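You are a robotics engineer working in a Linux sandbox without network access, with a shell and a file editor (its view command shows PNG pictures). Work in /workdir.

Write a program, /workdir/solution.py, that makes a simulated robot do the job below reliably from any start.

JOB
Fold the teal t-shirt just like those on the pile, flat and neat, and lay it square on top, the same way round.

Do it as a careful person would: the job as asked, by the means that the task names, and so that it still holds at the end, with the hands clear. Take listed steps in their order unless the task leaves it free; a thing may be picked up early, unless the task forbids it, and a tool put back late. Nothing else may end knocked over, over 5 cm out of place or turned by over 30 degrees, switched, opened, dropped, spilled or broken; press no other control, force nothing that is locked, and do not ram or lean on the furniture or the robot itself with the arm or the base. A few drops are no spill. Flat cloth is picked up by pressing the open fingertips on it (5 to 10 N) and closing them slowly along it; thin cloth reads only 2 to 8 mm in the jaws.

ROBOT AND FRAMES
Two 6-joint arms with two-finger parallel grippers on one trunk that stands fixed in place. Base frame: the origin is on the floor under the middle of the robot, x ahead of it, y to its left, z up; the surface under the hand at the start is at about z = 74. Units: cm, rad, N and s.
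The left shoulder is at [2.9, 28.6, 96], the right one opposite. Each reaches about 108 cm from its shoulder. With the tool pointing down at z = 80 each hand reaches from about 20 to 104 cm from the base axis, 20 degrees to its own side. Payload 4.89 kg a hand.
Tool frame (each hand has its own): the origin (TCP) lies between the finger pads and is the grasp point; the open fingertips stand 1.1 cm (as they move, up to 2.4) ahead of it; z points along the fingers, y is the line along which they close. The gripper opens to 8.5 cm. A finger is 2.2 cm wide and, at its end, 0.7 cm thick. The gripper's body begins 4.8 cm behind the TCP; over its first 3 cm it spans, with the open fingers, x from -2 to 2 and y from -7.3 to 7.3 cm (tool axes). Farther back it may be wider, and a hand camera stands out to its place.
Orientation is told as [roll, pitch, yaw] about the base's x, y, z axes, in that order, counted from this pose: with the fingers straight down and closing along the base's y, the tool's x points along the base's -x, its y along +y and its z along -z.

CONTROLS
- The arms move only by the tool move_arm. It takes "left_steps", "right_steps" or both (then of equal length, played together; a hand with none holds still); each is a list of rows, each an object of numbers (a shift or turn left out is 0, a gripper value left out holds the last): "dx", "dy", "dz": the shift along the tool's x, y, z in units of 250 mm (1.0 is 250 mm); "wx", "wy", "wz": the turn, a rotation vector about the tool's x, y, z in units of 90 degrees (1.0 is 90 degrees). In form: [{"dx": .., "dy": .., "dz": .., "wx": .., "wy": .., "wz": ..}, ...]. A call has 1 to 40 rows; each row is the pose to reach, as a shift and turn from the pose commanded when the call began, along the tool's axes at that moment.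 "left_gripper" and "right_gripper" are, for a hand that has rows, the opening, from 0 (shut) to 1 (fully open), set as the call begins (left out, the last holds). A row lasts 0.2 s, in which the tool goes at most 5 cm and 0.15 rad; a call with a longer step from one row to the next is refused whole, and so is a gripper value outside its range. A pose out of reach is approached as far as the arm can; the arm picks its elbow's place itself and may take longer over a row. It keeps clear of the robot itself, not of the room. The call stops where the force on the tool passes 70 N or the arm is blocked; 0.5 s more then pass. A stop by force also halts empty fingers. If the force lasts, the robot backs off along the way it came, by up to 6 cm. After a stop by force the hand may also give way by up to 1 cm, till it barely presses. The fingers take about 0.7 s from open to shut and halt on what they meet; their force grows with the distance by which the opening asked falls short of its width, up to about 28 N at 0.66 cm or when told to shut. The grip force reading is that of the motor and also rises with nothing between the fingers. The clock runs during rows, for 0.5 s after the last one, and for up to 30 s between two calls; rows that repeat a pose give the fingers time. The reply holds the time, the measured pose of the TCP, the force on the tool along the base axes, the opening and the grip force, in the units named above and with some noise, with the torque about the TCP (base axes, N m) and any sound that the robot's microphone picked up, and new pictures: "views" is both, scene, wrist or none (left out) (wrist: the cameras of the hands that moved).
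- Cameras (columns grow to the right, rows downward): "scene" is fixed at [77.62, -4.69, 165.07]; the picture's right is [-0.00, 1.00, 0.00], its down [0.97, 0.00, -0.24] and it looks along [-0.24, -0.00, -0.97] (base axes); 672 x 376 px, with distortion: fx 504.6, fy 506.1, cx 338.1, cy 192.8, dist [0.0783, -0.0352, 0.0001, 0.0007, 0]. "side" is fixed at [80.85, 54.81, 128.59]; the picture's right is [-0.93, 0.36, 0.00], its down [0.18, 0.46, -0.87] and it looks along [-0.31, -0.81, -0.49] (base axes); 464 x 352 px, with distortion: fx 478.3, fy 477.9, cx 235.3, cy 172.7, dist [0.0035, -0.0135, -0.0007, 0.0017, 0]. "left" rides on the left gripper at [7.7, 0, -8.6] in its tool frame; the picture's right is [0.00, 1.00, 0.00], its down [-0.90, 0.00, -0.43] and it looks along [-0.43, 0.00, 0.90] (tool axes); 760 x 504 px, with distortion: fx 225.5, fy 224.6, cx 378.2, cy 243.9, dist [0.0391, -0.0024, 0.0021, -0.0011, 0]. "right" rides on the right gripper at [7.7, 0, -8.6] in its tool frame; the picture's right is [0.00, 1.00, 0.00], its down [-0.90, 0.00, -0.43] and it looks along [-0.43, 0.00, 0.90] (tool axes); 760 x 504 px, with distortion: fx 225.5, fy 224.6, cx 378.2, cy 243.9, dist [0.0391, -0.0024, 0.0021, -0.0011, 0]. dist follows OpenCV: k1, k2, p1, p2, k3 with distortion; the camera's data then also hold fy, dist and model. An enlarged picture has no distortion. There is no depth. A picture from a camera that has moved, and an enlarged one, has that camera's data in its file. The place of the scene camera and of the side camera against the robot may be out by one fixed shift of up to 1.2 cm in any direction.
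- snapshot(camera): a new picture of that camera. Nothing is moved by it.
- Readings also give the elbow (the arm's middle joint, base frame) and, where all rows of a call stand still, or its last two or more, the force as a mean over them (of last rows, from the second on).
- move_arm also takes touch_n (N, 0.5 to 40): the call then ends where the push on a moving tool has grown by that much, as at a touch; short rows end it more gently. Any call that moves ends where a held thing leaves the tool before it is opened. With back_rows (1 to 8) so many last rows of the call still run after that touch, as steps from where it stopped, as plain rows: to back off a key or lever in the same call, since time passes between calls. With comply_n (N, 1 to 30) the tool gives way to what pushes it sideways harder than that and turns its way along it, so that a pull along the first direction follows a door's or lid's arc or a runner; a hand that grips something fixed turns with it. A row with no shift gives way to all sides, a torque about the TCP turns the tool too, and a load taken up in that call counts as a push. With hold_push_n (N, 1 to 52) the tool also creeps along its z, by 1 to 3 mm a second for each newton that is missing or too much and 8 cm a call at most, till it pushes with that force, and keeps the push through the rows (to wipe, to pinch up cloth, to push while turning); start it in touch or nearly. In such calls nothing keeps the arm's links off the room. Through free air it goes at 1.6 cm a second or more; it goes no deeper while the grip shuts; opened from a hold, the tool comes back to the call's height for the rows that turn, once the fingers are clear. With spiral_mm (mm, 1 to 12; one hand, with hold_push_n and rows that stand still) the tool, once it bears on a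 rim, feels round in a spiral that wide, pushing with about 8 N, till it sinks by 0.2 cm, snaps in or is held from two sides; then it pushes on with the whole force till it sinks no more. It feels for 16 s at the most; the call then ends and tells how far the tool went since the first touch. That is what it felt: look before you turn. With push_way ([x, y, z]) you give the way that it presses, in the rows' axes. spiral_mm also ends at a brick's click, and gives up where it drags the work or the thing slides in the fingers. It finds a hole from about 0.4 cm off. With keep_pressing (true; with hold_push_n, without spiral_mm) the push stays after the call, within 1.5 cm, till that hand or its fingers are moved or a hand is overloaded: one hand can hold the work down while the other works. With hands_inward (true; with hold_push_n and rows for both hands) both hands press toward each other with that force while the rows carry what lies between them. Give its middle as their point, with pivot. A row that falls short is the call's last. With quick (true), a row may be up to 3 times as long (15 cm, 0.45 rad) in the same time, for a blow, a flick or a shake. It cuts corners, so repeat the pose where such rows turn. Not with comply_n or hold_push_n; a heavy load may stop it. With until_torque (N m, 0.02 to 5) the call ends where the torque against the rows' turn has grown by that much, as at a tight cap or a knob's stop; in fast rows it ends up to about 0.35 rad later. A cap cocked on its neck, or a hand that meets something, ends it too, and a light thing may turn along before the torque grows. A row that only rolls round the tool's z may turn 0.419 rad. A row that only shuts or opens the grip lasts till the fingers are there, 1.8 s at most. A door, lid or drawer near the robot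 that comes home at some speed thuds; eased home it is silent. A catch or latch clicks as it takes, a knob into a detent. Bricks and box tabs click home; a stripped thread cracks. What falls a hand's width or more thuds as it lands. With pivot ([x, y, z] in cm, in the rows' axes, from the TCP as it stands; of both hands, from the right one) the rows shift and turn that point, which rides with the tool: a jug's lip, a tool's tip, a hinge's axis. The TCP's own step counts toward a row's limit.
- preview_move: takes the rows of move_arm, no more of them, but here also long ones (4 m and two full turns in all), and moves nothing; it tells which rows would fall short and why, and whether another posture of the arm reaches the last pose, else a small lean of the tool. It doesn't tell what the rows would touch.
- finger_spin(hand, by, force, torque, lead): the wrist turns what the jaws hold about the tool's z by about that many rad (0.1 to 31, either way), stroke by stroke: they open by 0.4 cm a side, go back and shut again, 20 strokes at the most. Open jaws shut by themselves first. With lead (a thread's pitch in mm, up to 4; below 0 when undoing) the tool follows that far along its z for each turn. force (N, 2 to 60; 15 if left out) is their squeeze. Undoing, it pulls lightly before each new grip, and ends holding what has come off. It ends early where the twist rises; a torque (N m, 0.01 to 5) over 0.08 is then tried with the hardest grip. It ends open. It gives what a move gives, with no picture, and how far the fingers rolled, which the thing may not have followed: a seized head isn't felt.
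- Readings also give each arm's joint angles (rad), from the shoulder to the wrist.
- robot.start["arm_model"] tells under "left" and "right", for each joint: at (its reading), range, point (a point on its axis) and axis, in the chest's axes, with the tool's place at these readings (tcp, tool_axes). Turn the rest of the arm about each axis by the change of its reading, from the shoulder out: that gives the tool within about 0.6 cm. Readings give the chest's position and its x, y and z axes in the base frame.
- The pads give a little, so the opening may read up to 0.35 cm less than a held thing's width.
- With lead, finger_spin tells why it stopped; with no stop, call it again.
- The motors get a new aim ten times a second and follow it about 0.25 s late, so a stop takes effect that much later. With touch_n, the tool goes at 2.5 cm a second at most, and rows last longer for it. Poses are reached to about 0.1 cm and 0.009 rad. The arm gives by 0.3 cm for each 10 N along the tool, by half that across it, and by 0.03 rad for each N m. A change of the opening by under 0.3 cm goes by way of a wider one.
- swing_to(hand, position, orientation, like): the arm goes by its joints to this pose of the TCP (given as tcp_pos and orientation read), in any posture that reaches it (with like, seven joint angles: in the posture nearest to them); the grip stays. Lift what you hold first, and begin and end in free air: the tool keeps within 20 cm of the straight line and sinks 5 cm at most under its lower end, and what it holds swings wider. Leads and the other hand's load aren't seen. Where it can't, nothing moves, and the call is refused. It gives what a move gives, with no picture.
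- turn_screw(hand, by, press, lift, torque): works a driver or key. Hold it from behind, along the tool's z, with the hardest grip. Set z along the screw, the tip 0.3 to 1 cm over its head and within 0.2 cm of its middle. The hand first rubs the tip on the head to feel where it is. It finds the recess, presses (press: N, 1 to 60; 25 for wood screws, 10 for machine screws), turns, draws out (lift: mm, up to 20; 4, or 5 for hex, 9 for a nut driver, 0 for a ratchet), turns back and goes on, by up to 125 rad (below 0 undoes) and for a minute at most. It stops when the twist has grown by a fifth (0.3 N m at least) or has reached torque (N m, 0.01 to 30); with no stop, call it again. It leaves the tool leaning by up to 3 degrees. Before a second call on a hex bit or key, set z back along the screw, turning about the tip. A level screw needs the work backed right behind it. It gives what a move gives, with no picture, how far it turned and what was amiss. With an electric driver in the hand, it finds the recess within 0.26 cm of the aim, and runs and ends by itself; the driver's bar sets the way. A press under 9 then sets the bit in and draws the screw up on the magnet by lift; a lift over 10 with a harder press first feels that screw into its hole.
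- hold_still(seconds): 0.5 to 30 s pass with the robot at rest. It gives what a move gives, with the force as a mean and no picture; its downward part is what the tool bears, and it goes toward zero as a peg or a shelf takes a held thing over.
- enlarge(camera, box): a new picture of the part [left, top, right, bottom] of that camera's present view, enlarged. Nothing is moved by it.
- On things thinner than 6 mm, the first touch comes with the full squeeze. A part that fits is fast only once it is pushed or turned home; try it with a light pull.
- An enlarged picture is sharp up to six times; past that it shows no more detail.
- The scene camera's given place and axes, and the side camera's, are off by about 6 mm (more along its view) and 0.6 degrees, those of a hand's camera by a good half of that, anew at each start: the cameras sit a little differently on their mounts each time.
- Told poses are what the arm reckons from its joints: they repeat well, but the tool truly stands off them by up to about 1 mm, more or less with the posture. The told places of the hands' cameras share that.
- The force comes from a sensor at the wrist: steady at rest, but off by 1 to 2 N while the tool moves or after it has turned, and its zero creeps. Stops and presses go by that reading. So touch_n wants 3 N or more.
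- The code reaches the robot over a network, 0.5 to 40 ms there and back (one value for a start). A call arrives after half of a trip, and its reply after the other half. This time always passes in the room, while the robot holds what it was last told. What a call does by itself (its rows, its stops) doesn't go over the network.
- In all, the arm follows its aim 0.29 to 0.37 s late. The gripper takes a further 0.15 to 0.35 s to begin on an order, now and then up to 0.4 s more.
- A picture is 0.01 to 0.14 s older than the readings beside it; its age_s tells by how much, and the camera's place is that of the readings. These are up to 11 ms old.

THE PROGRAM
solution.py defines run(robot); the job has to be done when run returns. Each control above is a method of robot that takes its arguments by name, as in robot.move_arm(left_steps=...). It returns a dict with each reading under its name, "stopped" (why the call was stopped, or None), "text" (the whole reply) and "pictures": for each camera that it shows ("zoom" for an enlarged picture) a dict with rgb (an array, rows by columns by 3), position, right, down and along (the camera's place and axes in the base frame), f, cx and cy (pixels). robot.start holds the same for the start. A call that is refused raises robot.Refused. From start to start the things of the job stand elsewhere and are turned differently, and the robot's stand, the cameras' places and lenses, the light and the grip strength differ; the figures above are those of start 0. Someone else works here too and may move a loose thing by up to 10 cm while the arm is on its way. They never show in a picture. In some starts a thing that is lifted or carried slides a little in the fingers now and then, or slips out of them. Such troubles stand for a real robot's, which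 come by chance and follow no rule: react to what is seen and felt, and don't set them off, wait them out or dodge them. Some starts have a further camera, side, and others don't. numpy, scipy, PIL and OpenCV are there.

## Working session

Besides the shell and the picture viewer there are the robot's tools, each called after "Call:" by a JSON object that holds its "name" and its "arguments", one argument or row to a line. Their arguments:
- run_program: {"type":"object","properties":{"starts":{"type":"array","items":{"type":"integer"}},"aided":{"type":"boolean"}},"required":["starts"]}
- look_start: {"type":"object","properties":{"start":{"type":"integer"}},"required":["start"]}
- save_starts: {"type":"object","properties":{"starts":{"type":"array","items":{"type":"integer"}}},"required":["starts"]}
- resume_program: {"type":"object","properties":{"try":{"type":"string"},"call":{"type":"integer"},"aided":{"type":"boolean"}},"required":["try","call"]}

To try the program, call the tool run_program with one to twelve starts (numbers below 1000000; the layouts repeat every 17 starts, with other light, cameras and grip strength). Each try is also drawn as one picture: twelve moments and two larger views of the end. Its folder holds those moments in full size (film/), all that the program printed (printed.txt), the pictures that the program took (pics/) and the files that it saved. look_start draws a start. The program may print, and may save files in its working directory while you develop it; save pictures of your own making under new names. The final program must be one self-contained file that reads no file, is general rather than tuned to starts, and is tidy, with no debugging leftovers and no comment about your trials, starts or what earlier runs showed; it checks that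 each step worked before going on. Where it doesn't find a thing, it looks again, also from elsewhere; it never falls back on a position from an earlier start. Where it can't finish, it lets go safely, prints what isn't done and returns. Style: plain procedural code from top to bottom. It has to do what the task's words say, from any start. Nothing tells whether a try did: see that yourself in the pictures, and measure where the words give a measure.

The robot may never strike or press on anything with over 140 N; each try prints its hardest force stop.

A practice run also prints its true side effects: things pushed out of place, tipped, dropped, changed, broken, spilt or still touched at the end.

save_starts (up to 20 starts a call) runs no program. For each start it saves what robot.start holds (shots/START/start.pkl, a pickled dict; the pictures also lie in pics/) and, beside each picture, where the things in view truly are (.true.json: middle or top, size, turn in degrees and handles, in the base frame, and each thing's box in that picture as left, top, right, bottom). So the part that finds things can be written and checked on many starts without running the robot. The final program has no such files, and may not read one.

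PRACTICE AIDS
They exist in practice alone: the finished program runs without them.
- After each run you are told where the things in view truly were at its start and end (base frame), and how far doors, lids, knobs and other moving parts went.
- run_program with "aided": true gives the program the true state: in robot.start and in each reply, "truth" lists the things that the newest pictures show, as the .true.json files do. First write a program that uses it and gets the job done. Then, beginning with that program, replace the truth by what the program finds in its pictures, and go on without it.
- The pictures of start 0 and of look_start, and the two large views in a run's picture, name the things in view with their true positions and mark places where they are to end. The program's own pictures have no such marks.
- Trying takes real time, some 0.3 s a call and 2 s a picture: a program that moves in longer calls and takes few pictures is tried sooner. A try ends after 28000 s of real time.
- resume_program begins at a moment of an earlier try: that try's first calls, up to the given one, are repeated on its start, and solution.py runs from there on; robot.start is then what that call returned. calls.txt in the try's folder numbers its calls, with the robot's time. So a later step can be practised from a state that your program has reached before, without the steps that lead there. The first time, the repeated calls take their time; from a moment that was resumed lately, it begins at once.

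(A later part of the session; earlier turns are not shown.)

```bash
cd /workdir; ls -R runs | head -70; cat runs/002_start0/printed.txt | cut -c1-400; cat runs/002_start0/calls.txt
```

```text
runs:
002_start0

runs/002_start0:
calls.txt
film
film.png
pics
printed.txt
solution.py

runs/002_start0/film:
00_0s.png
01_0s.png
02_3s.png
03_3s.png
04_10s.png
05_10s.png
06_14s.png
07_14s.png
08_17s.png
09_17s.png
10_17s.png
11_17s.png

runs/002_start0/pics:
000_left.json
000_left.png
000_right.json
000_right.png
000_scene.json
000_scene.png
000_side.json
000_side.png
001_zoom.json
001_zoom.png
002_zoom.json
002_zoom.png
003_left.json
003_left.png
003_right.json
003_right.png
003_scene.json
003_scene.png
004_zoom.json
004_zoom.png
005_zoom.json
005_zoom.png
009_right.json
009_right.png
009_scene.json
009_scene.png
010_right.json
010_right.png
010_scene.json
010_scene.png
[{'name': 'teal t-shirt', 'centre': [74.3, -4.2, 76.2], 'corners': [[66.2, 1.7, 75.0], [73.6, -15.6, 76.0], [84.8, -11.3, 75.5], [82.5, 3.5, 74.2]], 'top_z': 81.0, 'own_corners': [[79.4, -3.5, 74.5], [77.6, -4.4, 74.2], [70.5, 1.5, 74.1], [82.7, -12.0, 74.1]], 'lies_open': 0.23, 'neck': [69.5, -8.6, 74.2]}, {'name': 'shirt basket', 'centre': [75.5, -49.2, 77.0], 'size': [27.0, 27.0, 6.0], 'yaw': -
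1.2133898735046387 {'position': array([ 77.62,  -4.69, 165.07]), 'right': array([-0.0046,  1.    ,  0.    ]), 'down': array([ 0.9707,  0.0044, -0.2402]), 'along': array([-0.2402, -0.0011, -0.9707]), 'f': 1206.6, 'cx': 343.3, 'cy': -52.9, 'age_s': 0.046}
1.9133572578430176
t=2.7 real 5.0 None ('left', [81.52, 33.03, 93.94], [-0.5, 1.0, -0.6], 8.52, 0.0) ('right', [79.81, -9.05, 93.7], [0.8, 0.1, -0.4], 8.52, 0.1)
clock: 2.7
left_tcp_pos: [81.52, 33.03, 93.94]
left_orientation: [0.002, 0.389, 0.0]
left_contact_force: [-0.5, 1.0, -0.6]
left_ft_torque: [-0.1, -0.02, 0.06]
left_opening: 8.52
left_finger_force: 0.0
left_joint angles: [-0.052, 0.995, 0.0, 0.55, 1.157, 1.592, -0.047]
left_elbow: [41.61, 43.2, 119.09]
right_tcp_pos: [79.81, -9.05, 93.7]
right_orientation: [0.004, 0.356, 0.004]
right_contact_force: [0.8, 0.1, -0.4]
right_ft_torque: [-0.02, 0.1, 0.0]
right_opening: 8.52
right_finger_force: 0.1
right_joint angles: [0.229, 1.257, 0.0, 0.038, 0.949, 1.489, 0.213]
right_elbow: [45.2, -32.18, 109.11]
right hand out of reach, approached as far as the arm can: row 8 (row 8: joint 3 at its end (1 is at the shoulder); short by 3.1 cm and 0.035 rad)
left joints allow a turn about the tool's z of: [2.967, -2.967]
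right joints allow a turn about the tool's z of: [2.793, -3.142]
chest position: [0.02, 0.02, 95.99]
chest axes: [[1.0, 0.0, -0.0001], [0.0, 1.0, 0.0], [0.0001, 0.0, 1.0]]
dict_keys(['stopped', 'text', 'clock', 'left_tcp_pos', 'left_orientation', 'left_contact_force', 'left_ft_torque', 'left_opening', 'left_finger_force', 'left_joint angles', 'left_elbow', 'right_tcp_pos', 'right_orientation', 'right_contact_force', 'right_ft_torque', 'right_opening', 'right_finger_force', 'right_joint angles', 'right_elbow', 'right hand out of reach, approached as far as the arm ca
7.710995674133301
8.531392335891724
t=5.0 real 2.2 None ('left', [54.99, 30.02, 110.07], [0.1, 0.1, 0.4], 8.52, 0.1) ('right', [74.01, -4.03, 85.08], [0.5, 0.0, 0.1], 8.52, 0.0)
t=9.6 real 27.8 stopped in row 3 (right hand): the force on the tool changed by as much as was asked; the commanded pose now lies on the row's line, as far along as the tool got ('right', [74.06, -4.02, 76.28], [-1.0, -0.5, 3.5], 8.52, 0.3)
clock: 9.6
left_tcp_pos: [55.01, 30.02, 110.05]
left_orientation: [0.0, 0.0, 0.0]
left_contact_force: [0.4, 0.0, 0.1]
left_ft_torque: [-0.01, 0.06, 0.0]
left_opening: 8.52
left_finger_force: 0.0
left_joint angles: [-0.03, -0.009, 0.0, 1.688, 1.679, 1.571, -0.028]
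left_elbow: [5.7, 41.29, 138.5]
right_tcp_pos: [74.06, -4.02, 76.28]
right_orientation: [-0.002, 0.002, -0.003]
right_contact_force: [-1.0, -0.5, 3.5]
right_ft_torque: [0.02, -0.1, 0.01]
right_opening: 8.52
right_finger_force: 0.3
right_joint angles: [0.337, 0.922, 0.0, 1.218, 2.138, 1.573, 0.34]
right_elbow: [37.7, -30.2, 121.7]
right joints allow a turn about the tool's z of: [2.618, -3.316]
chest position: [-0.0, 0.01, 95.99]
chest axes: [[1.0, 0.0, 0.0001], [0.0, 1.0, 0.0], [-0.0001, 0.0, 1.0]]
stopped in row 3 (right hand): the force on the tool changed by as much as was asked; the commanded pose now lies on the row's line, as far along as the tool got
t=13.7 real 61.0 None ('right', [74.28, -3.95, 77.3], [1.4, 0.4, 20.7], 1.56, 26.6)
t=17.5 real 35.8 None ('right', [59.91, -4.07, 123.92], [0.1, -0.4, -1.1], 1.27, 27.8)
clock: 17.5
left_tcp_pos: [55.02, 30.02, 110.04]
left_orientation: [0.0, 0.0, 0.0]
left_contact_force: [0.0, 0.0, 0.0]
left_mean force: [0.17, -0.03, 0.03]
left_ft_torque: [-0.01, 0.01, 0.01]
left_opening: 8.52
left_finger_force: 0.1
left_joint angles: [-0.03, -0.009, 0.0, 1.688, 1.679, 1.571, -0.028]
left_elbow: [5.7, 41.29, 138.5]
right_tcp_pos: [59.91, -4.07, 123.92]
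right_orientation: [-0.005, -0.002, 0.0]
right_contact_force: [0.1, -0.4, -1.1]
right_mean force: [-0.7, -0.36, -0.24]
right_ft_torque: [0.03, 0.02, 0.02]
right_opening: 1.27
right_finger_force: 27.8
right_joint angles: [0.41, 0.431, 0.0, 0.787, 1.218, 1.576, 0.412]
right_elbow: [21.99, -34.29, 134.59]
right joints allow a turn about the tool's z of: [2.618, -3.316]
chest position: [0.01, 0.01, 95.99]
chest axes: [[1.0, 0.0, 0.0], [0.0, 1.0, 0.0], [0.0, 0.0, 1.0]] [{'name': 'teal t-shirt', 'centre': [60.1, -3.5, 120.3], 'corners': [[51.6, 1.2, 114.5], [50.1, -6.1, 116.2], [70.2, -7.0, 119.8], [69.8, 0.4, 118.7]], 'top_z': 126.4, 'own_corners': [[65.4, -3.6, 120.7], [62.8, -3.9, 121.3], [57.3, 2.3, 111.2], [67.5, -3.6, 114.5]], 'lies_open': 0.15, 'neck': [55.3, -6.2, 117.1]}, {'name': 'folded te
1 0.1 s enlarge
2 0.1 s enlarge
3 2.7 s move_arm
4 2.8 s enlarge
5 2.8 s enlarge
6 5.0 s move_arm
7 9.6 s move_arm
8 13.7 s move_arm
9 17.5 s move_arm
```

View /workdir/runs/002_start0/film.png

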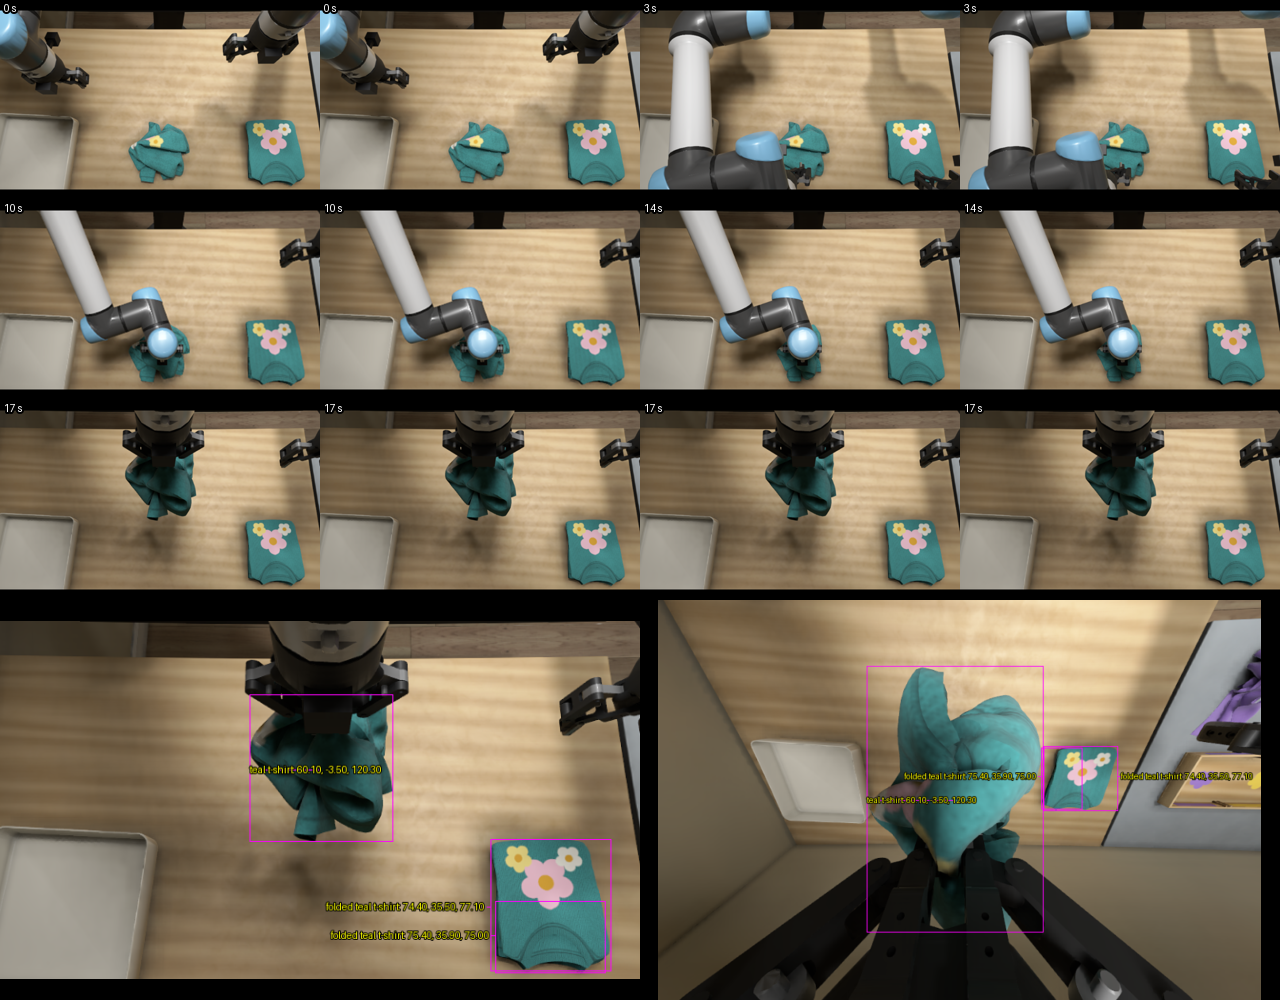

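```bash
cd /workdir; python3 -c "
import cv2,numpy as np
ims=[cv2.imread(f'runs/002_start0/pics/{n}_zoom.png') for n in ['001','002','004','005']]
print([i.shape for i in ims])
ims=[cv2.resize(i,(int(i.shape[1]*700/i.shape[0]),700),interpolation=cv2.INTER_CUBIC) for i in ims]
a=np.hstack(ims[:2]);b=np.hstack(ims[2:]);w=max(a.shape[1],b.shape[1])
cv2.imwrite('tmp/a.png',np.vstack([np.pad(a,((0,0),(0,w-a.shape[1]),(0,0))),np.pad(b,((0,0),(0,w-b.shape[1]),(0,0)))]))
"
```

```text
[(378, 672, 3), (378, 672, 3), (505, 760, 3), (505, 760, 3)]
```

View /workdir/tmp/a.png

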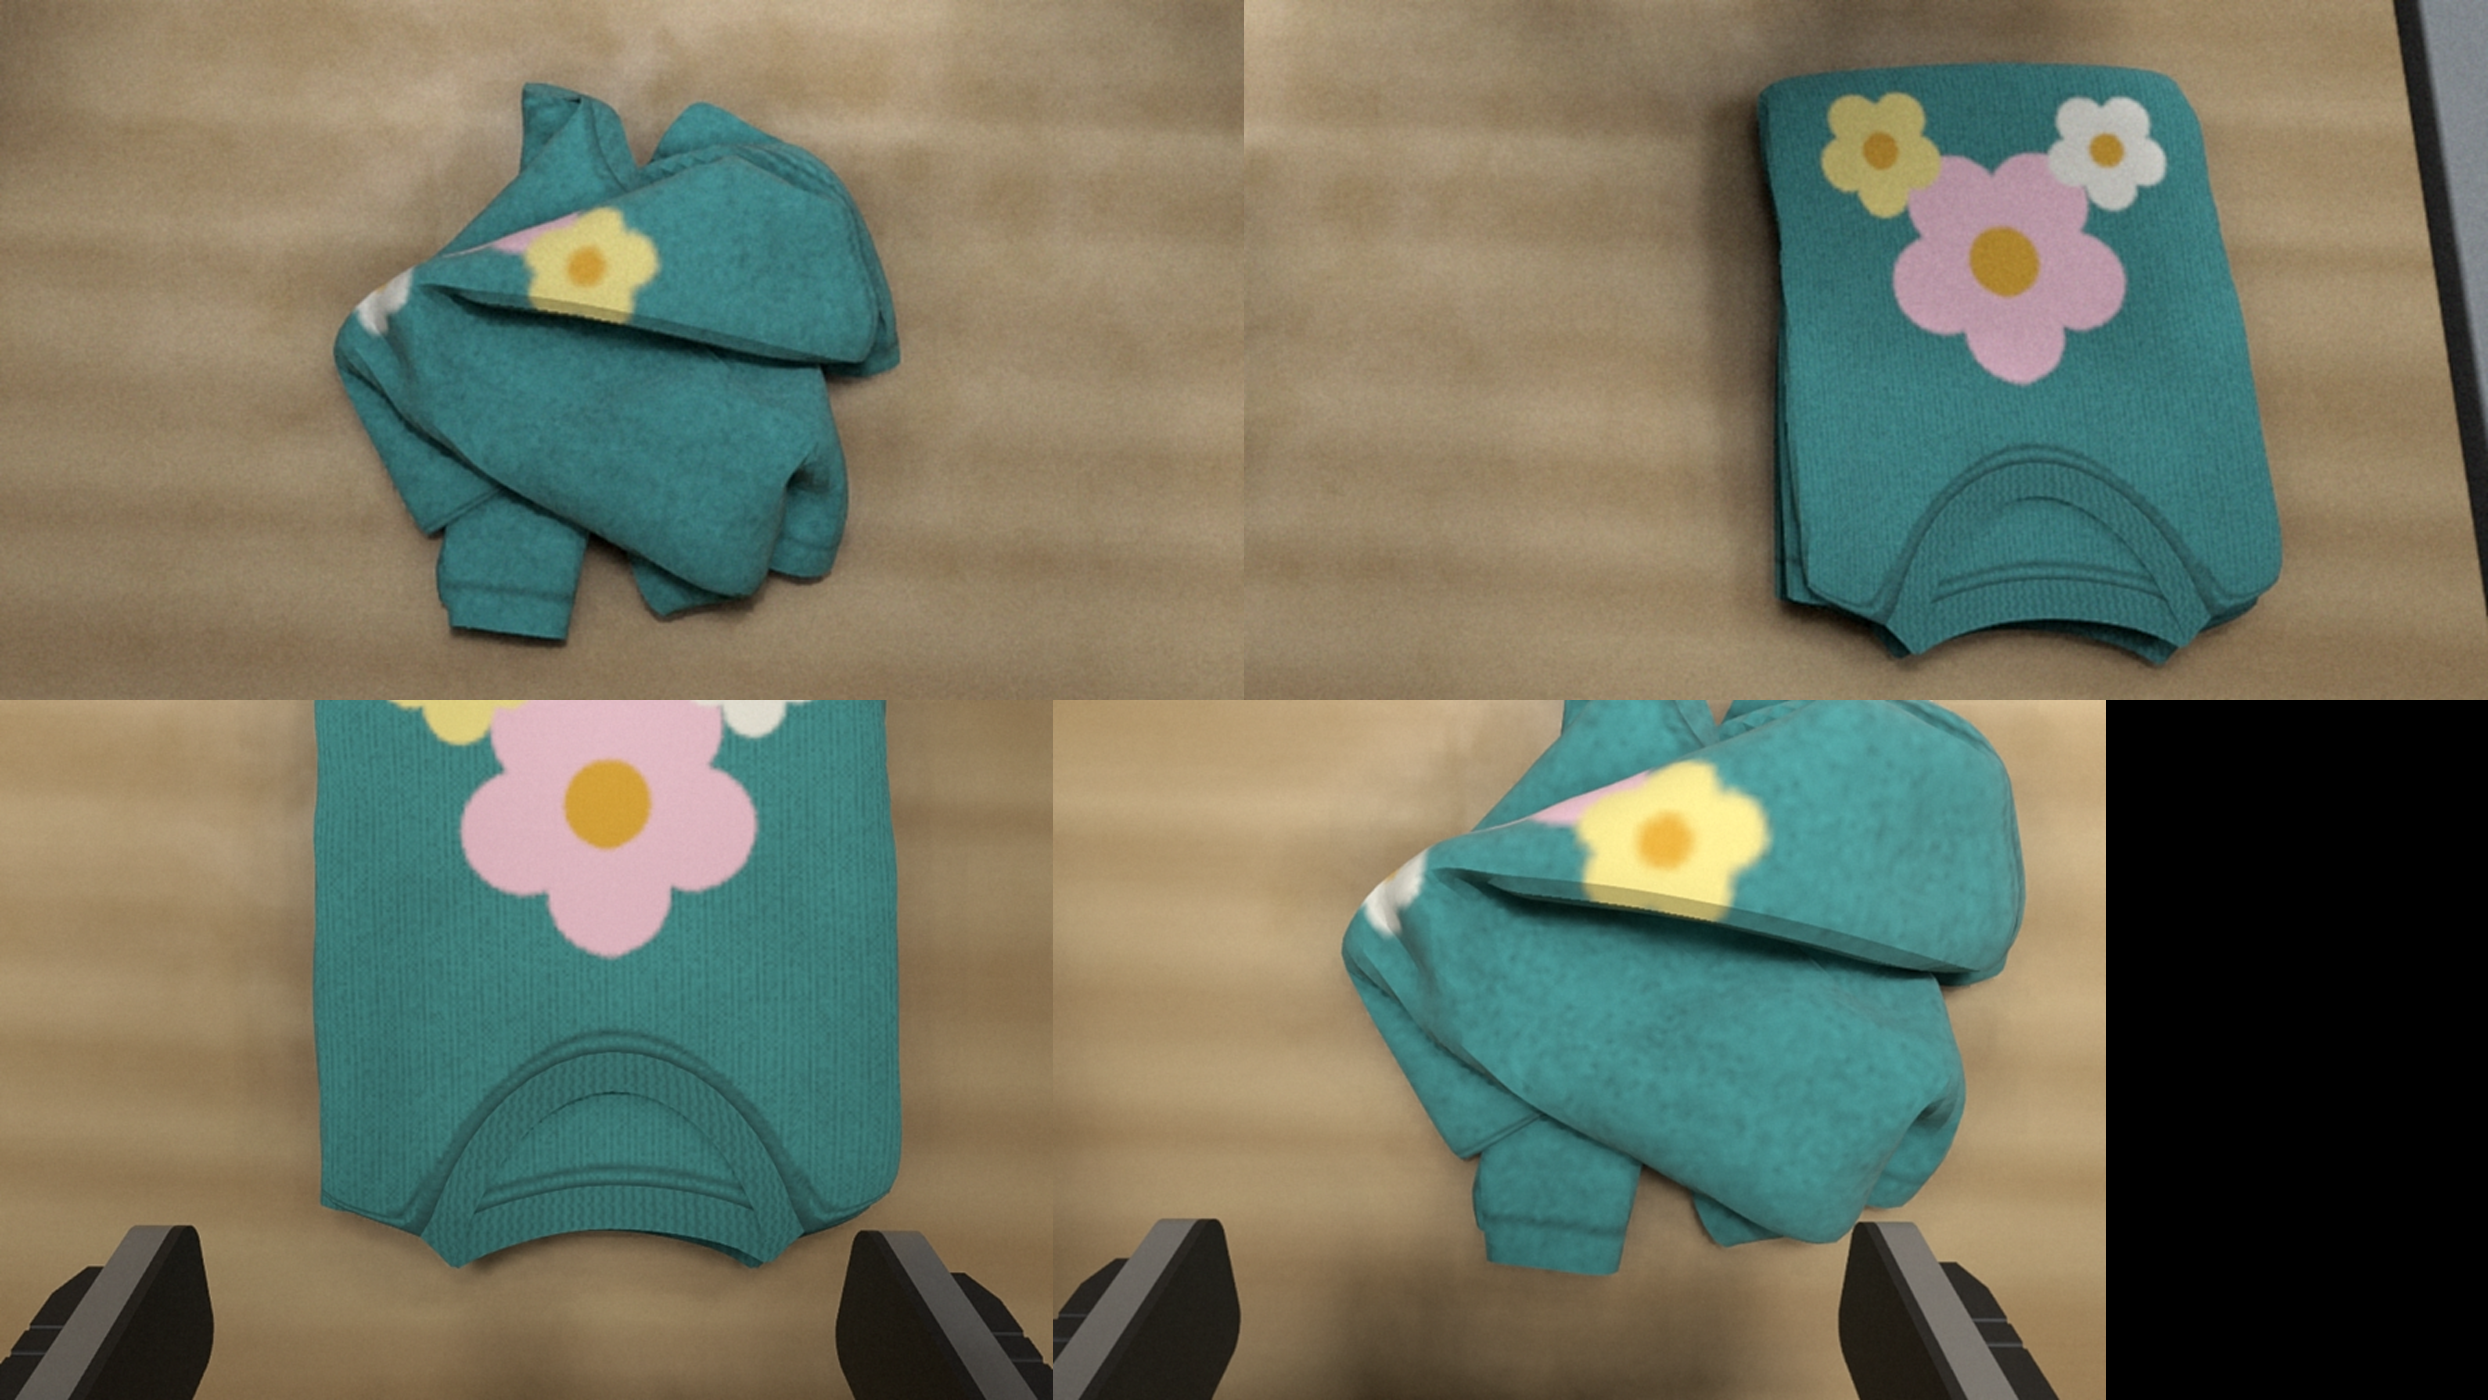

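```bash
cd /workdir; cat > vis.py <<'EOF'
import numpy as np, cv2, json, pickle
def load(path):
    p=json.load(open(path.replace('.png','.json'))); p={k:(np.array(v) if isinstance(v,list) else v) for k,v in p.items()}
    p['rgb']=cv2.imread(path)[:,:,::-1].copy(); return p
def project(p,P):
    d=np.asarray(P,float)-p['position']
    z=d@p['along']; zz=np.where(z>1e-3,z,np.nan)
    x=d@p['right']/zz; y=d@p['down']/zz
    k1,k2,p1,p2,k3=p.get('dist',np.zeros(5))
    r2=x*x+y*y; g=1+k1*r2+k2*r2*r2+k3*r2**3
    g=np.where(r2<(5 if p['f']<300 else 1.2),g,np.nan)
    u=x*g+2*p1*x*y+p2*(r2+2*x*x); v=y*g+p1*(r2+2*y*y)+2*p2*x*y
    return np.stack([u*p['f']+p['cx'],v*p.get('fy',p['f'])+p['cy']],-1)
def top(p,z=74.3,x0=10,x1=105,y0=-75,y1=75,s=4):
    X,Y=np.meshgrid(x1-np.arange(int((x1-x0)*s))/s,y1-np.arange(int((y1-y0)*s))/s,indexing='ij')
    uv=np.nan_to_num(project(p,np.stack([X,Y,X*0+z],-1)),nan=-10).astype(np.float32)
    return cv2.remap(p['rgb'],uv[...,0],uv[...,1],cv2.INTER_LINEAR)
def grid(im,x1=105,y1=75,s=4,step=10):
    im=np.ascontiguousarray(im)
    for x in range(0,120,step):
        r=int((x1-x)*s); 
        if 0<=r<im.shape[0]: im[r,::4]=255; cv2.putText(im,str(x),(0,r),0,0.35,(255,0,0))
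    for y in range(-80,90,step):
        c=int((y1-y)*s)
        if 0<=c<im.shape[1]: im[::4,c]=255; cv2.putText(im,str(y),(c,10),0,0.35,(255,0,0))
    return im
def sheet(ims,cols,name,h=None):
    if h: ims=[cv2.resize(i,(int(i.shape[1]*h/i.shape[0]),h),interpolation=cv2.INTER_AREA) for i in ims]
    H=max(i.shape[0] for i in ims);W=max(i.shape[1] for i in ims)
    ims=[np.pad(i,((0,H-i.shape[0]),(0,W-i.shape[1]),(0,0))) for i in ims]
    while len(ims)%cols: ims.append(ims[0]*0)
    cv2.imwrite(name,np.vstack([np.hstack(ims[i:i+cols]) for i in range(0,len(ims),cols)])[:,:,::-1])
EOF
python3 -c "
from vis import *
ims=[]
for s in range(17):
    d=pickle.load(open(f'shots/{s}/start.pkl','rb'))['pictures']
    a=top(d['scene'],s=3); 
    l=top(d['left'],s=3); r=top(d['right'],s=3)
    l[:,225:]=r[:,225:]
    m=a.sum(2)==0; a[m]=l[m]
    a=grid(a,s=3); cv2.putText(a,str(s),(25,35),0,1,(255,0,0),2); ims.append(a)
sheet(ims,4,'tmp/a.png')
"
```

```text
(no output)
```

View /workdir/tmp/a.png

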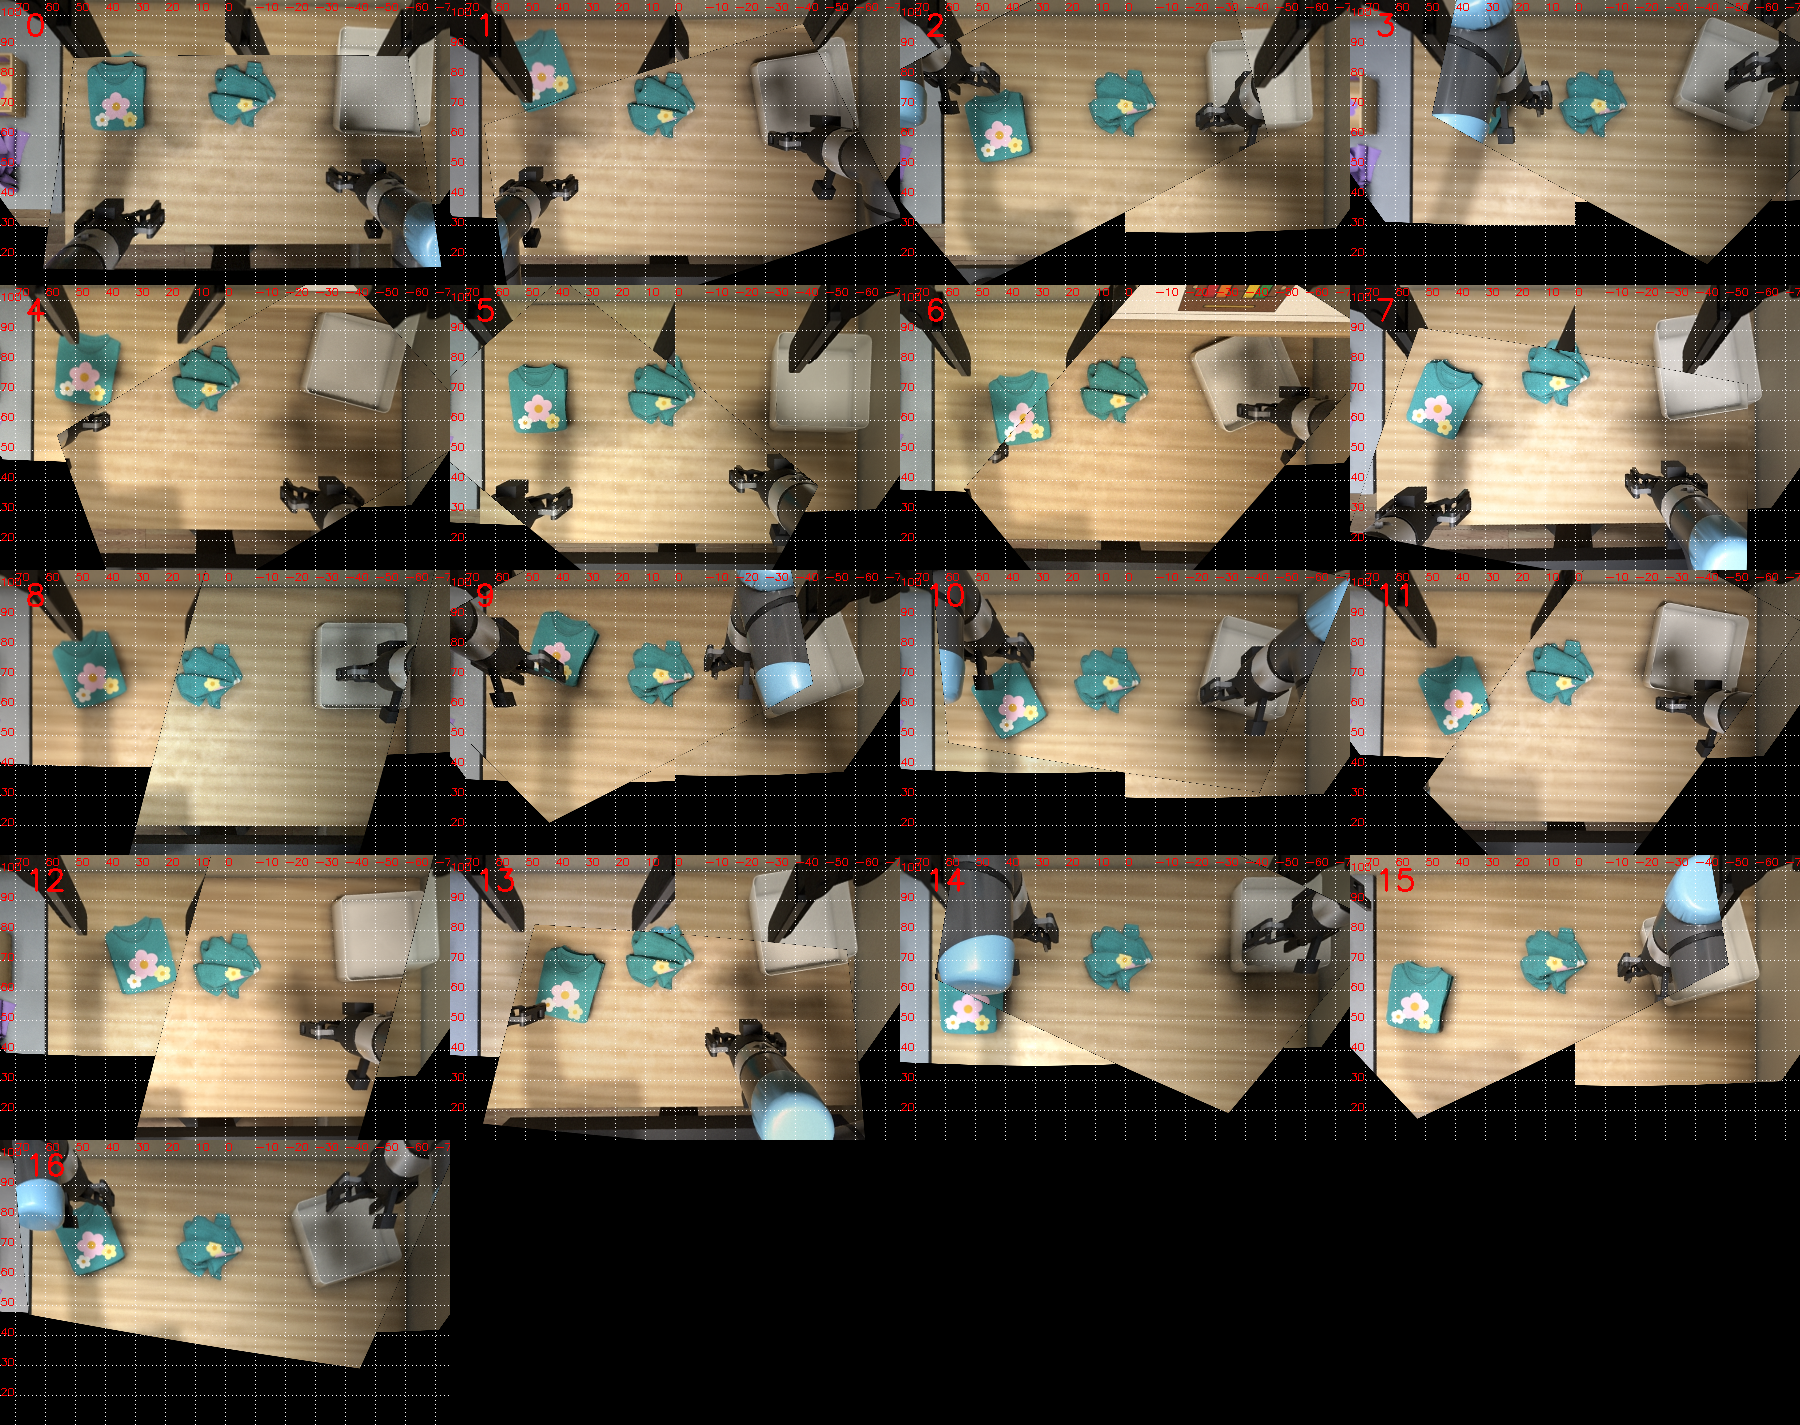

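Call:
{"name": "run_program", "arguments": {
  "starts": [0,1,2,3],
  "aided": true
}}

```text
start 0: the program ran to its end; ended at 17 s after 10 calls; force stops 0; side effects: tee is still touched; picture: runs/003_start0/film.png
truly, at the start (base frame, cm): teal t-shirt middle [74.3, -4.2, 76.2], its own corners (two of the hem, then the upper outer ends) [[79.4, -3.5, 74.5], [77.6, -4.4, 74.2], [70.5, 1.5, 74.1], [82.7, -12.0, 74.1]], the middle of its top edge [69.5, -8.6, 74.2], 23% lying open; shirt basket middle [75.5, -49.2, 77.0], turned -93.0 degrees; folded teal t-shirt middle [74.4, 35.5, 77.1], turned -89.0 degrees; folded teal t-shirt middle [75.4, 35.9, 75.0], turned -91.0 degrees
truly, at the end (base frame, cm): teal t-shirt middle [47.7, -8.0, 115.7], its own corners (two of the hem, then the upper outer ends) [[43.7, -0.9, 112.3], [44.3, -16.1, 96.0], [46.5, -8.6, 95.5], [50.8, -7.8, 134.8]], the middle of its top edge [50.0, -1.4, 114.8], 13% lying open; folded teal t-shirt middle [74.4, 35.5, 77.1], turned -89.0 degrees; folded teal t-shirt middle [75.4, 35.9, 75.0], turned -91.0 degrees; purple fabric square middle [50.7, 71.4, 75.9], its own corners [[40.7, 72.4, 74.1], [48.5, 69.5, 74.1], [60.3, 64.9, 74.1], [53.2, 69.7, 76.5]], 22% lying open
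wall 1797970268.5405066
TRUE [74.3, -4.2, 76.2] [[79.4, -3.5, 74.5], [77.6, -4.4, 74.2], [70.5, 1.5, 74.1], [82.7, -12.0, 74.1]] [69.5, -8.6, 74.2] 0.23
t=3.2 real 2.3 None ('left', [40.0, 42.0, 109.97], [-0.7, -3.6, -3.1], 8.52, 0.0)
t=5.7 real 1.7 None ('right', [82.0, -9.88, 84.01], [0.9, -0.2, -0.4], 5.93, 0.0)
t=6.8 real 3.7 None ('right', [81.98, -9.89, 77.83], [0.8, -0.5, 0.9], 5.93, 0.0)
t=8.5 real 12.1 stopped in row 1 (right hand): the force on the tool changed by as much as was asked; the commanded pose now lies on the row's line, as far along as the tool got ('right', [82.05, -9.87, 76.16], [-0.3, -0.3, 2.0], 5.93, 0.3)
t=10.3 real 19.5 None ('right', [82.11, -9.72, 76.59], [-1.7, 2.8, 14.4], 0.67, 17.4)
t=12.1 real 25.4 None ('right', [77.01, -9.73, 94.25], [0.0, 0.6, -1.3], 0.65, 17.1)
t=15.8 real 38.4 None ('left', [50.04, 34.99, 100.01], [-0.4, -0.1, -6.7], 8.52, 0.1) ('right', [50.18, -7.45, 137.35], [-0.1, 0.2, -1.3], 0.65, 16.6)
TRUE [48.4, -8.1, 115.7] [[43.6, -0.5, 112.4], [46.3, -16.9, 96.0], [48.1, -8.6, 95.4], [50.8, -7.8, 134.8]] [50.0, -0.9, 114.9] 0.14
TRUE [47.7, -8.0, 115.7] [[43.8, -0.9, 112.3], [44.4, -16.1, 96.0], [46.5, -8.7, 95.5], [50.8, -7.8, 134.8]] [50.0, -1.4, 114.8] 0.13
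wall 1797970381.0045202

start 1: the program ran to its end; ended at 18 s after 10 calls; force stops 0; side effects: tee is still touched; picture: runs/003_start1/film.png
truly, at the start (base frame, cm): teal t-shirt middle [69.3, 5.8, 76.2], its own corners (two of the hem, then the upper outer ends) [[74.4, 6.5, 74.5], [72.6, 5.6, 74.2], [65.5, 11.5, 74.1], [77.7, -2.0, 74.1]], the middle of its top edge [64.5, 1.4, 74.2], 23% lying open; shirt basket middle [72.2, -39.6, 77.0], turned -80.0 degrees; folded teal t-shirt middle [80.0, 44.5, 77.1], turned -68.0 degrees; folded teal t-shirt middle [80.8, 45.3, 75.0], turned -71.0 degrees
truly, at the end (base frame, cm): teal t-shirt middle [50.5, -10.7, 119.5], its own corners (two of the hem, then the upper outer ends) [[51.5, -9.4, 100.9], [48.4, -6.5, 116.2], [53.4, -7.4, 130.5], [54.2, -13.6, 98.8]], the middle of its top edge [46.6, -9.2, 115.4], 10% lying open; folded teal t-shirt middle [80.0, 44.5, 77.1], turned -68.0 degrees; folded teal t-shirt middle [80.8, 45.3, 75.0], turned -71.0 degrees
wall 1797970270.3776424
TRUE [69.3, 5.8, 76.2] [[74.4, 6.5, 74.5], [72.6, 5.6, 74.2], [65.5, 11.5, 74.1], [77.7, -2.0, 74.1]] [64.5, 1.4, 74.2] 0.23
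t=3.1 real 2.1 None ('left', [40.05, 42.03, 110.04], [-1.0, 0.8, 1.1], 8.52, 0.1)
t=6.4 real 2.0 None ('right', [67.99, 14.51, 84.05], [-2.1, 1.5, 1.9], 4.28, 0.1)
t=7.5 real 4.0 None ('right', [67.97, 14.51, 77.82], [-2.6, 1.3, 2.2], 4.28, 0.1)
t=9.0 real 11.3 stopped in row 1 (right hand): the force on the tool changed by as much as was asked; the commanded pose now lies on the row's line, as far along as the tool got ('right', [68.01, 14.51, 76.61], [0.0, 0.2, 2.1], 4.28, 0.7)
t=10.9 real 21.9 None ('right', [67.99, 14.55, 76.78], [-2.0, 0.3, 8.6], 0.8, 7.4)
t=12.6 real 26.0 None ('right', [63.02, 14.51, 94.5], [0.2, 0.1, -0.6], 0.64, 4.2)
t=16.3 real 33.7 None ('left', [50.09, 35.02, 100.02], [-2.3, 1.2, -0.2], 8.52, 0.1) ('right', [50.18, -7.85, 137.65], [0.5, 0.4, -1.4], 0.64, 4.3)
TRUE [50.6, -10.6, 119.5] [[51.2, -8.8, 101.0], [47.9, -6.7, 116.2], [53.3, -7.2, 130.5], [54.6, -12.9, 98.8]] [45.9, -9.4, 115.5] 0.1
TRUE [50.5, -10.7, 119.5] [[51.5, -9.4, 100.9], [48.4, -6.5, 116.2], [53.4, -7.4, 130.5], [54.2, -13.6, 98.8]] [46.6, -9.2, 115.4] 0.1
wall 1797970382.3720171

start 2: the program ran to its end; ended at 17 s after 10 calls; force stops 0; side effects: tee is still touched; picture: runs/003_start2/film.png
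truly, at the start (base frame, cm): teal t-shirt middle [69.3, 0.8, 76.2], its own corners (two of the hem, then the upper outer ends) [[74.4, 1.5, 74.5], [72.6, 0.6, 74.2], [65.5, 6.5, 74.1], [77.7, -7.0, 74.1]], the middle of its top edge [64.5, -3.6, 74.2], 23% lying open; folded teal t-shirt middle [61.9, 40.0, 77.1], turned -78.0 degrees; folded teal t-shirt middle [63.0, 41.2, 75.0], turned -81.0 degrees; shirt basket middle [74.1, -41.8, 77.0], turned -86.0 degrees
truly, at the end (base frame, cm): teal t-shirt middle [50.0, -8.6, 113.7], its own corners (two of the hem, then the upper outer ends) [[45.4, -4.0, 109.1], [42.7, -14.0, 94.1], [53.0, -8.9, 93.3], [50.3, -10.0, 135.3]], the middle of its top edge [46.1, -0.4, 112.9], 12% lying open; folded teal t-shirt middle [61.9, 40.0, 77.1], turned -78.0 degrees; folded teal t-shirt middle [63.0, 41.2, 75.0], turned -81.0 degrees
wall 1797970270.2759123
TRUE [69.3, 0.8, 76.2] [[74.4, 1.5, 74.5], [72.6, 0.6, 74.2], [65.5, 6.5, 74.1], [77.7, -7.0, 74.1]] [64.5, -3.6, 74.2] 0.23
t=3.1 real 2.2 None ('left', [40.03, 42.02, 110.03], [1.1, 2.5, -3.4], 8.52, 0.1)
t=6.2 real 2.6 None ('right', [77.94, -4.75, 83.95], [0.7, 2.5, -1.8], 4.24, 0.1)
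t=7.3 real 4.3 None ('right', [77.94, -4.76, 77.82], [0.6, 2.7, -1.3], 4.24, 0.0)
t=8.8 real 9.9 stopped in row 1 (right hand): the force on the tool changed by as much as was asked; the commanded pose now lies on the row's line, as far along as the tool got ('right', [77.98, -4.74, 76.67], [-0.5, 0.4, 1.2], 4.24, 0.9)
t=9.9 real 11.0 None ('right', [77.96, -4.75, 76.83], [-3.0, 0.5, 8.2], 1.0, 3.4)
t=11.7 real 24.1 None ('right', [72.88, -4.79, 94.46], [-0.6, 1.0, -1.3], 0.44, 21.0)
t=15.2 real 41.0 None ('left', [50.01, 35.07, 100.02], [0.5, 3.3, -3.7], 8.52, 0.0) ('right', [49.73, -7.91, 137.38], [0.0, -0.1, -1.8], 0.44, 20.3)
TRUE [50.6, -8.1, 113.7] [[44.0, -4.2, 109.2], [48.7, -17.6, 94.0], [52.6, -6.8, 93.5], [50.3, -10.0, 135.3]] [46.8, 0.6, 113.2] 0.13
TRUE [50.0, -8.6, 113.7] [[45.4, -4.0, 109.1], [42.7, -14.0, 94.1], [53.0, -8.9, 93.3], [50.3, -10.0, 135.3]] [46.1, -0.4, 112.9] 0.12
wall 1797970375.5674276

start 3: the program ran to its end; ended at 16 s after 10 calls; force stops 0; side effects: tee is still touched; picture: runs/003_start3/film.png
truly, at the start (base frame, cm): teal t-shirt middle [69.3, -4.2, 76.2], its own corners (two of the hem, then the upper outer ends) [[74.4, -3.5, 74.5], [72.6, -4.4, 74.2], [65.5, 1.5, 74.1], [77.7, -12.0, 74.1]], the middle of its top edge [64.5, -8.6, 74.2], 23% lying open; shirt basket middle [77.4, -48.0, 77.0], turned -110.0 degrees; folded teal t-shirt middle [72.1, 29.9, 77.1], turned -121.0 degrees; folded teal t-shirt middle [73.0, 30.2, 75.0], turned -124.0 degrees
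truly, at the end (base frame, cm): teal t-shirt middle [53.7, -7.8, 120.2], its own corners (two of the hem, then the upper outer ends) [[51.0, -12.9, 101.9], [54.6, -7.5, 98.6], [50.2, -4.0, 112.9], [50.6, -7.3, 120.7]], the middle of its top edge [51.6, -8.7, 134.7], 11% lying open; folded teal t-shirt middle [72.1, 29.9, 77.1], turned -121.0 degrees; folded teal t-shirt middle [73.0, 30.2, 75.0], turned -124.0 degrees; purple fabric square middle [45.7, 71.4, 75.9], its own corners [[35.7, 72.4, 74.1], [43.5, 69.5, 74.1], [55.3, 64.9, 74.1], [48.2, 69.7, 76.5]], 22% lying open
wall 1797970270.6100614
TRUE [69.3, -4.2, 76.2] [[74.4, -3.5, 74.5], [72.6, -4.4, 74.2], [65.5, 1.5, 74.1], [77.7, -12.0, 74.1]] [64.5, -8.6, 74.2] 0.23
t=3.0 real 2.3 None ('left', [40.0, 41.96, 109.98], [0.9, 1.2, -1.6], 8.53, 0.0)
t=5.2 real 2.0 None ('right', [59.95, -6.48, 84.0], [-0.3, -0.4, 0.8], 4.25, 0.1)
t=6.2 real 3.1 None ('right', [59.99, -6.53, 77.89], [-0.1, -0.7, 0.8], 4.25, 0.0)
t=7.7 real 8.1 stopped in row 1 (right hand): the force on the tool changed by as much as was asked; the commanded pose now lies on the row's line, as far along as the tool got ('right', [60.02, -6.48, 76.38], [-0.2, 0.6, 1.5], 4.25, 0.2)
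t=10.1 real 22.4 None ('right', [60.12, -6.55, 76.52], [0.0, -1.5, 8.7], 0.31, 35.9)
t=11.7 real 20.3 None ('right', [55.0, -6.52, 94.65], [0.6, 0.2, -1.1], 0.31, 36.1)
t=14.9 real 31.3 None ('left', [50.02, 34.9, 99.98], [0.1, 1.4, -2.9], 8.53, 0.0) ('right', [50.29, -7.99, 137.69], [0.6, -0.1, -1.0], 0.31, 35.4)
TRUE [53.9, -7.8, 120.2] [[51.8, -13.2, 101.9], [55.3, -7.5, 98.6], [50.2, -4.0, 112.9], [50.8, -7.3, 120.6]] [51.6, -8.7, 134.6] 0.11
TRUE [53.7, -7.8, 120.2] [[51.0, -12.9, 101.9], [54.6, -7.5, 98.6], [50.2, -4.0, 112.9], [50.6, -7.3, 120.7]] [51.6, -8.7, 134.7] 0.11
wall 1797970371.6312103
```

```bash
cd /workdir; cat tmp/load.txt | tr '\n' ';'; for d in runs/*; do echo $d; grep -E 'wall|real|TRUE' $d/printed.txt | cut -c1-260 | sed 's/stopped in row.*got/TOUCH/'; done | tail -n +8
```

```text
0.04 0.05 0.01 1/124 1092;0.03 0.04 0.00 1/142 1128;0.02 0.04 0.00 2/142 1130;0.02 0.04 0.00 2/142 1132;0.01 0.04 0.00 3/143 1135;0.01 0.03 0.00 1/143 1137;0.01 0.03 0.00 2/143 1139;0.00 0.03 0.00 1/143 1141;0.00 0.03 0.00 2/131 1143;0.00 0.02 0.00 2/130 1164;wall 1797970268.5405066
TRUE [74.3, -4.2, 76.2] [[79.4, -3.5, 74.5], [77.6, -4.4, 74.2], [70.5, 1.5, 74.1], [82.7, -12.0, 74.1]] [69.5, -8.6, 74.2] 0.23
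t=3.2 real 2.3 None ('left', [40.0, 42.0, 109.97], [-0.7, -3.6, -3.1], 8.52, 0.0)
t=5.7 real 1.7 None ('right', [82.0, -9.88, 84.01], [0.9, -0.2, -0.4], 5.93, 0.0)
t=6.8 real 3.7 None ('right', [81.98, -9.89, 77.83], [0.8, -0.5, 0.9], 5.93, 0.0)
t=8.5 real 12.1 TOUCH ('right', [82.05, -9.87, 76.16], [-0.3, -0.3, 2.0], 5.93, 0.3)
t=10.3 real 19.5 None ('right', [82.11, -9.72, 76.59], [-1.7, 2.8, 14.4], 0.67, 17.4)
t=12.1 real 25.4 None ('right', [77.01, -9.73, 94.25], [0.0, 0.6, -1.3], 0.65, 17.1)
t=15.8 real 38.4 None ('left', [50.04, 34.99, 100.01], [-0.4, -0.1, -6.7], 8.52, 0.1) ('right', [50.18, -7.45, 137.35], [-0.1, 0.2, -1.3], 0.65, 16.6)
TRUE [48.4, -8.1, 115.7] [[43.6, -0.5, 112.4], [46.3, -16.9, 96.0], [48.1, -8.6, 95.4], [50.8, -7.8, 134.8]] [50.0, -0.9, 114.9] 0.14
TRUE [47.7, -8.0, 115.7] [[43.8, -0.9, 112.3], [44.4, -16.1, 96.0], [46.5, -8.7, 95.5], [50.8, -7.8, 134.8]] [50.0, -1.4, 114.8] 0.13
wall 1797970381.0045202
runs/003_start1
wall 1797970270.3776424
TRUE [69.3, 5.8, 76.2] [[74.4, 6.5, 74.5], [72.6, 5.6, 74.2], [65.5, 11.5, 74.1], [77.7, -2.0, 74.1]] [64.5, 1.4, 74.2] 0.23
t=3.1 real 2.1 None ('left', [40.05, 42.03, 110.04], [-1.0, 0.8, 1.1], 8.52, 0.1)
t=6.4 real 2.0 None ('right', [67.99, 14.51, 84.05], [-2.1, 1.5, 1.9], 4.28, 0.1)
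t=7.5 real 4.0 None ('right', [67.97, 14.51, 77.82], [-2.6, 1.3, 2.2], 4.28, 0.1)
t=9.0 real 11.3 TOUCH ('right', [68.01, 14.51, 76.61], [0.0, 0.2, 2.1], 4.28, 0.7)
t=10.9 real 21.9 None ('right', [67.99, 14.55, 76.78], [-2.0, 0.3, 8.6], 0.8, 7.4)
t=12.6 real 26.0 None ('right', [63.02, 14.51, 94.5], [0.2, 0.1, -0.6], 0.64, 4.2)
t=16.3 real 33.7 None ('left', [50.09, 35.02, 100.02], [-2.3, 1.2, -0.2], 8.52, 0.1) ('right', [50.18, -7.85, 137.65], [0.5, 0.4, -1.4], 0.64, 4.3)
TRUE [50.6, -10.6, 119.5] [[51.2, -8.8, 101.0], [47.9, -6.7, 116.2], [53.3, -7.2, 130.5], [54.6, -12.9, 98.8]] [45.9, -9.4, 115.5] 0.1
TRUE [50.5, -10.7, 119.5] [[51.5, -9.4, 100.9], [48.4, -6.5, 116.2], [53.4, -7.4, 130.5], [54.2, -13.6, 98.8]] [46.6, -9.2, 115.4] 0.1
wall 1797970382.3720171
runs/003_start2
wall 1797970270.2759123
TRUE [69.3, 0.8, 76.2] [[74.4, 1.5, 74.5], [72.6, 0.6, 74.2], [65.5, 6.5, 74.1], [77.7, -7.0, 74.1]] [64.5, -3.6, 74.2] 0.23
t=3.1 real 2.2 None ('left', [40.03, 42.02, 110.03], [1.1, 2.5, -3.4], 8.52, 0.1)
t=6.2 real 2.6 None ('right', [77.94, -4.75, 83.95], [0.7, 2.5, -1.8], 4.24, 0.1)
t=7.3 real 4.3 None ('right', [77.94, -4.76, 77.82], [0.6, 2.7, -1.3], 4.24, 0.0)
t=8.8 real 9.9 TOUCH ('right', [77.98, -4.74, 76.67], [-0.5, 0.4, 1.2], 4.24, 0.9)
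t=9.9 real 11.0 None ('right', [77.96, -4.75, 76.83], [-3.0, 0.5, 8.2], 1.0, 3.4)
t=11.7 real 24.1 None ('right', [72.88, -4.79, 94.46], [-0.6, 1.0, -1.3], 0.44, 21.0)
t=15.2 real 41.0 None ('left', [50.01, 35.07, 100.02], [0.5, 3.3, -3.7], 8.52, 0.0) ('right', [49.73, -7.91, 137.38], [0.0, -0.1, -1.8], 0.44, 20.3)
TRUE [50.6, -8.1, 113.7] [[44.0, -4.2, 109.2], [48.7, -17.6, 94.0], [52.6, -6.8, 93.5], [50.3, -10.0, 135.3]] [46.8, 0.6, 113.2] 0.13
TRUE [50.0, -8.6, 113.7] [[45.4, -4.0, 109.1], [42.7, -14.0, 94.1], [53.0, -8.9, 93.3], [50.3, -10.0, 135.3]] [46.1, -0.4, 112.9] 0.12
wall 1797970375.5674276
runs/003_start3
wall 1797970270.6100614
TRUE [69.3, -4.2, 76.2] [[74.4, -3.5, 74.5], [72.6, -4.4, 74.2], [65.5, 1.5, 74.1], [77.7, -12.0, 74.1]] [64.5, -8.6, 74.2] 0.23
t=3.0 real 2.3 None ('left', [40.0, 41.96, 109.98], [0.9, 1.2, -1.6], 8.53, 0.0)
t=5.2 real 2.0 None ('right', [59.95, -6.48, 84.0], [-0.3, -0.4, 0.8], 4.25, 0.1)
t=6.2 real 3.1 None ('right', [59.99, -6.53, 77.89], [-0.1, -0.7, 0.8], 4.25, 0.0)
t=7.7 real 8.1 TOUCH ('right', [60.02, -6.48, 76.38], [-0.2, 0.6, 1.5], 4.25, 0.2)
t=10.1 real 22.4 None ('right', [60.12, -6.55, 76.52], [0.0, -1.5, 8.7], 0.31, 35.9)
t=11.7 real 20.3 None ('right', [55.0, -6.52, 94.65], [0.6, 0.2, -1.1], 0.31, 36.1)
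t=14.9 real 31.3 None ('left', [50.02, 34.9, 99.98], [0.1, 1.4, -2.9], 8.53, 0.0) ('right', [50.29, -7.99, 137.69], [0.6, -0.1, -1.0], 0.31, 35.4)
TRUE [53.9, -7.8, 120.2] [[51.8, -13.2, 101.9], [55.3, -7.5, 98.6], [50.2, -4.0, 112.9], [50.8, -7.3, 120.6]] [51.6, -8.7, 134.6] 0.11
TRUE [53.7, -7.8, 120.2] [[51.0, -12.9, 101.9], [54.6, -7.5, 98.6], [50.2, -4.0, 112.9], [50.6, -7.3, 120.7]] [51.6, -8.7, 134.7] 0.11
wall 1797970371.6312103
```

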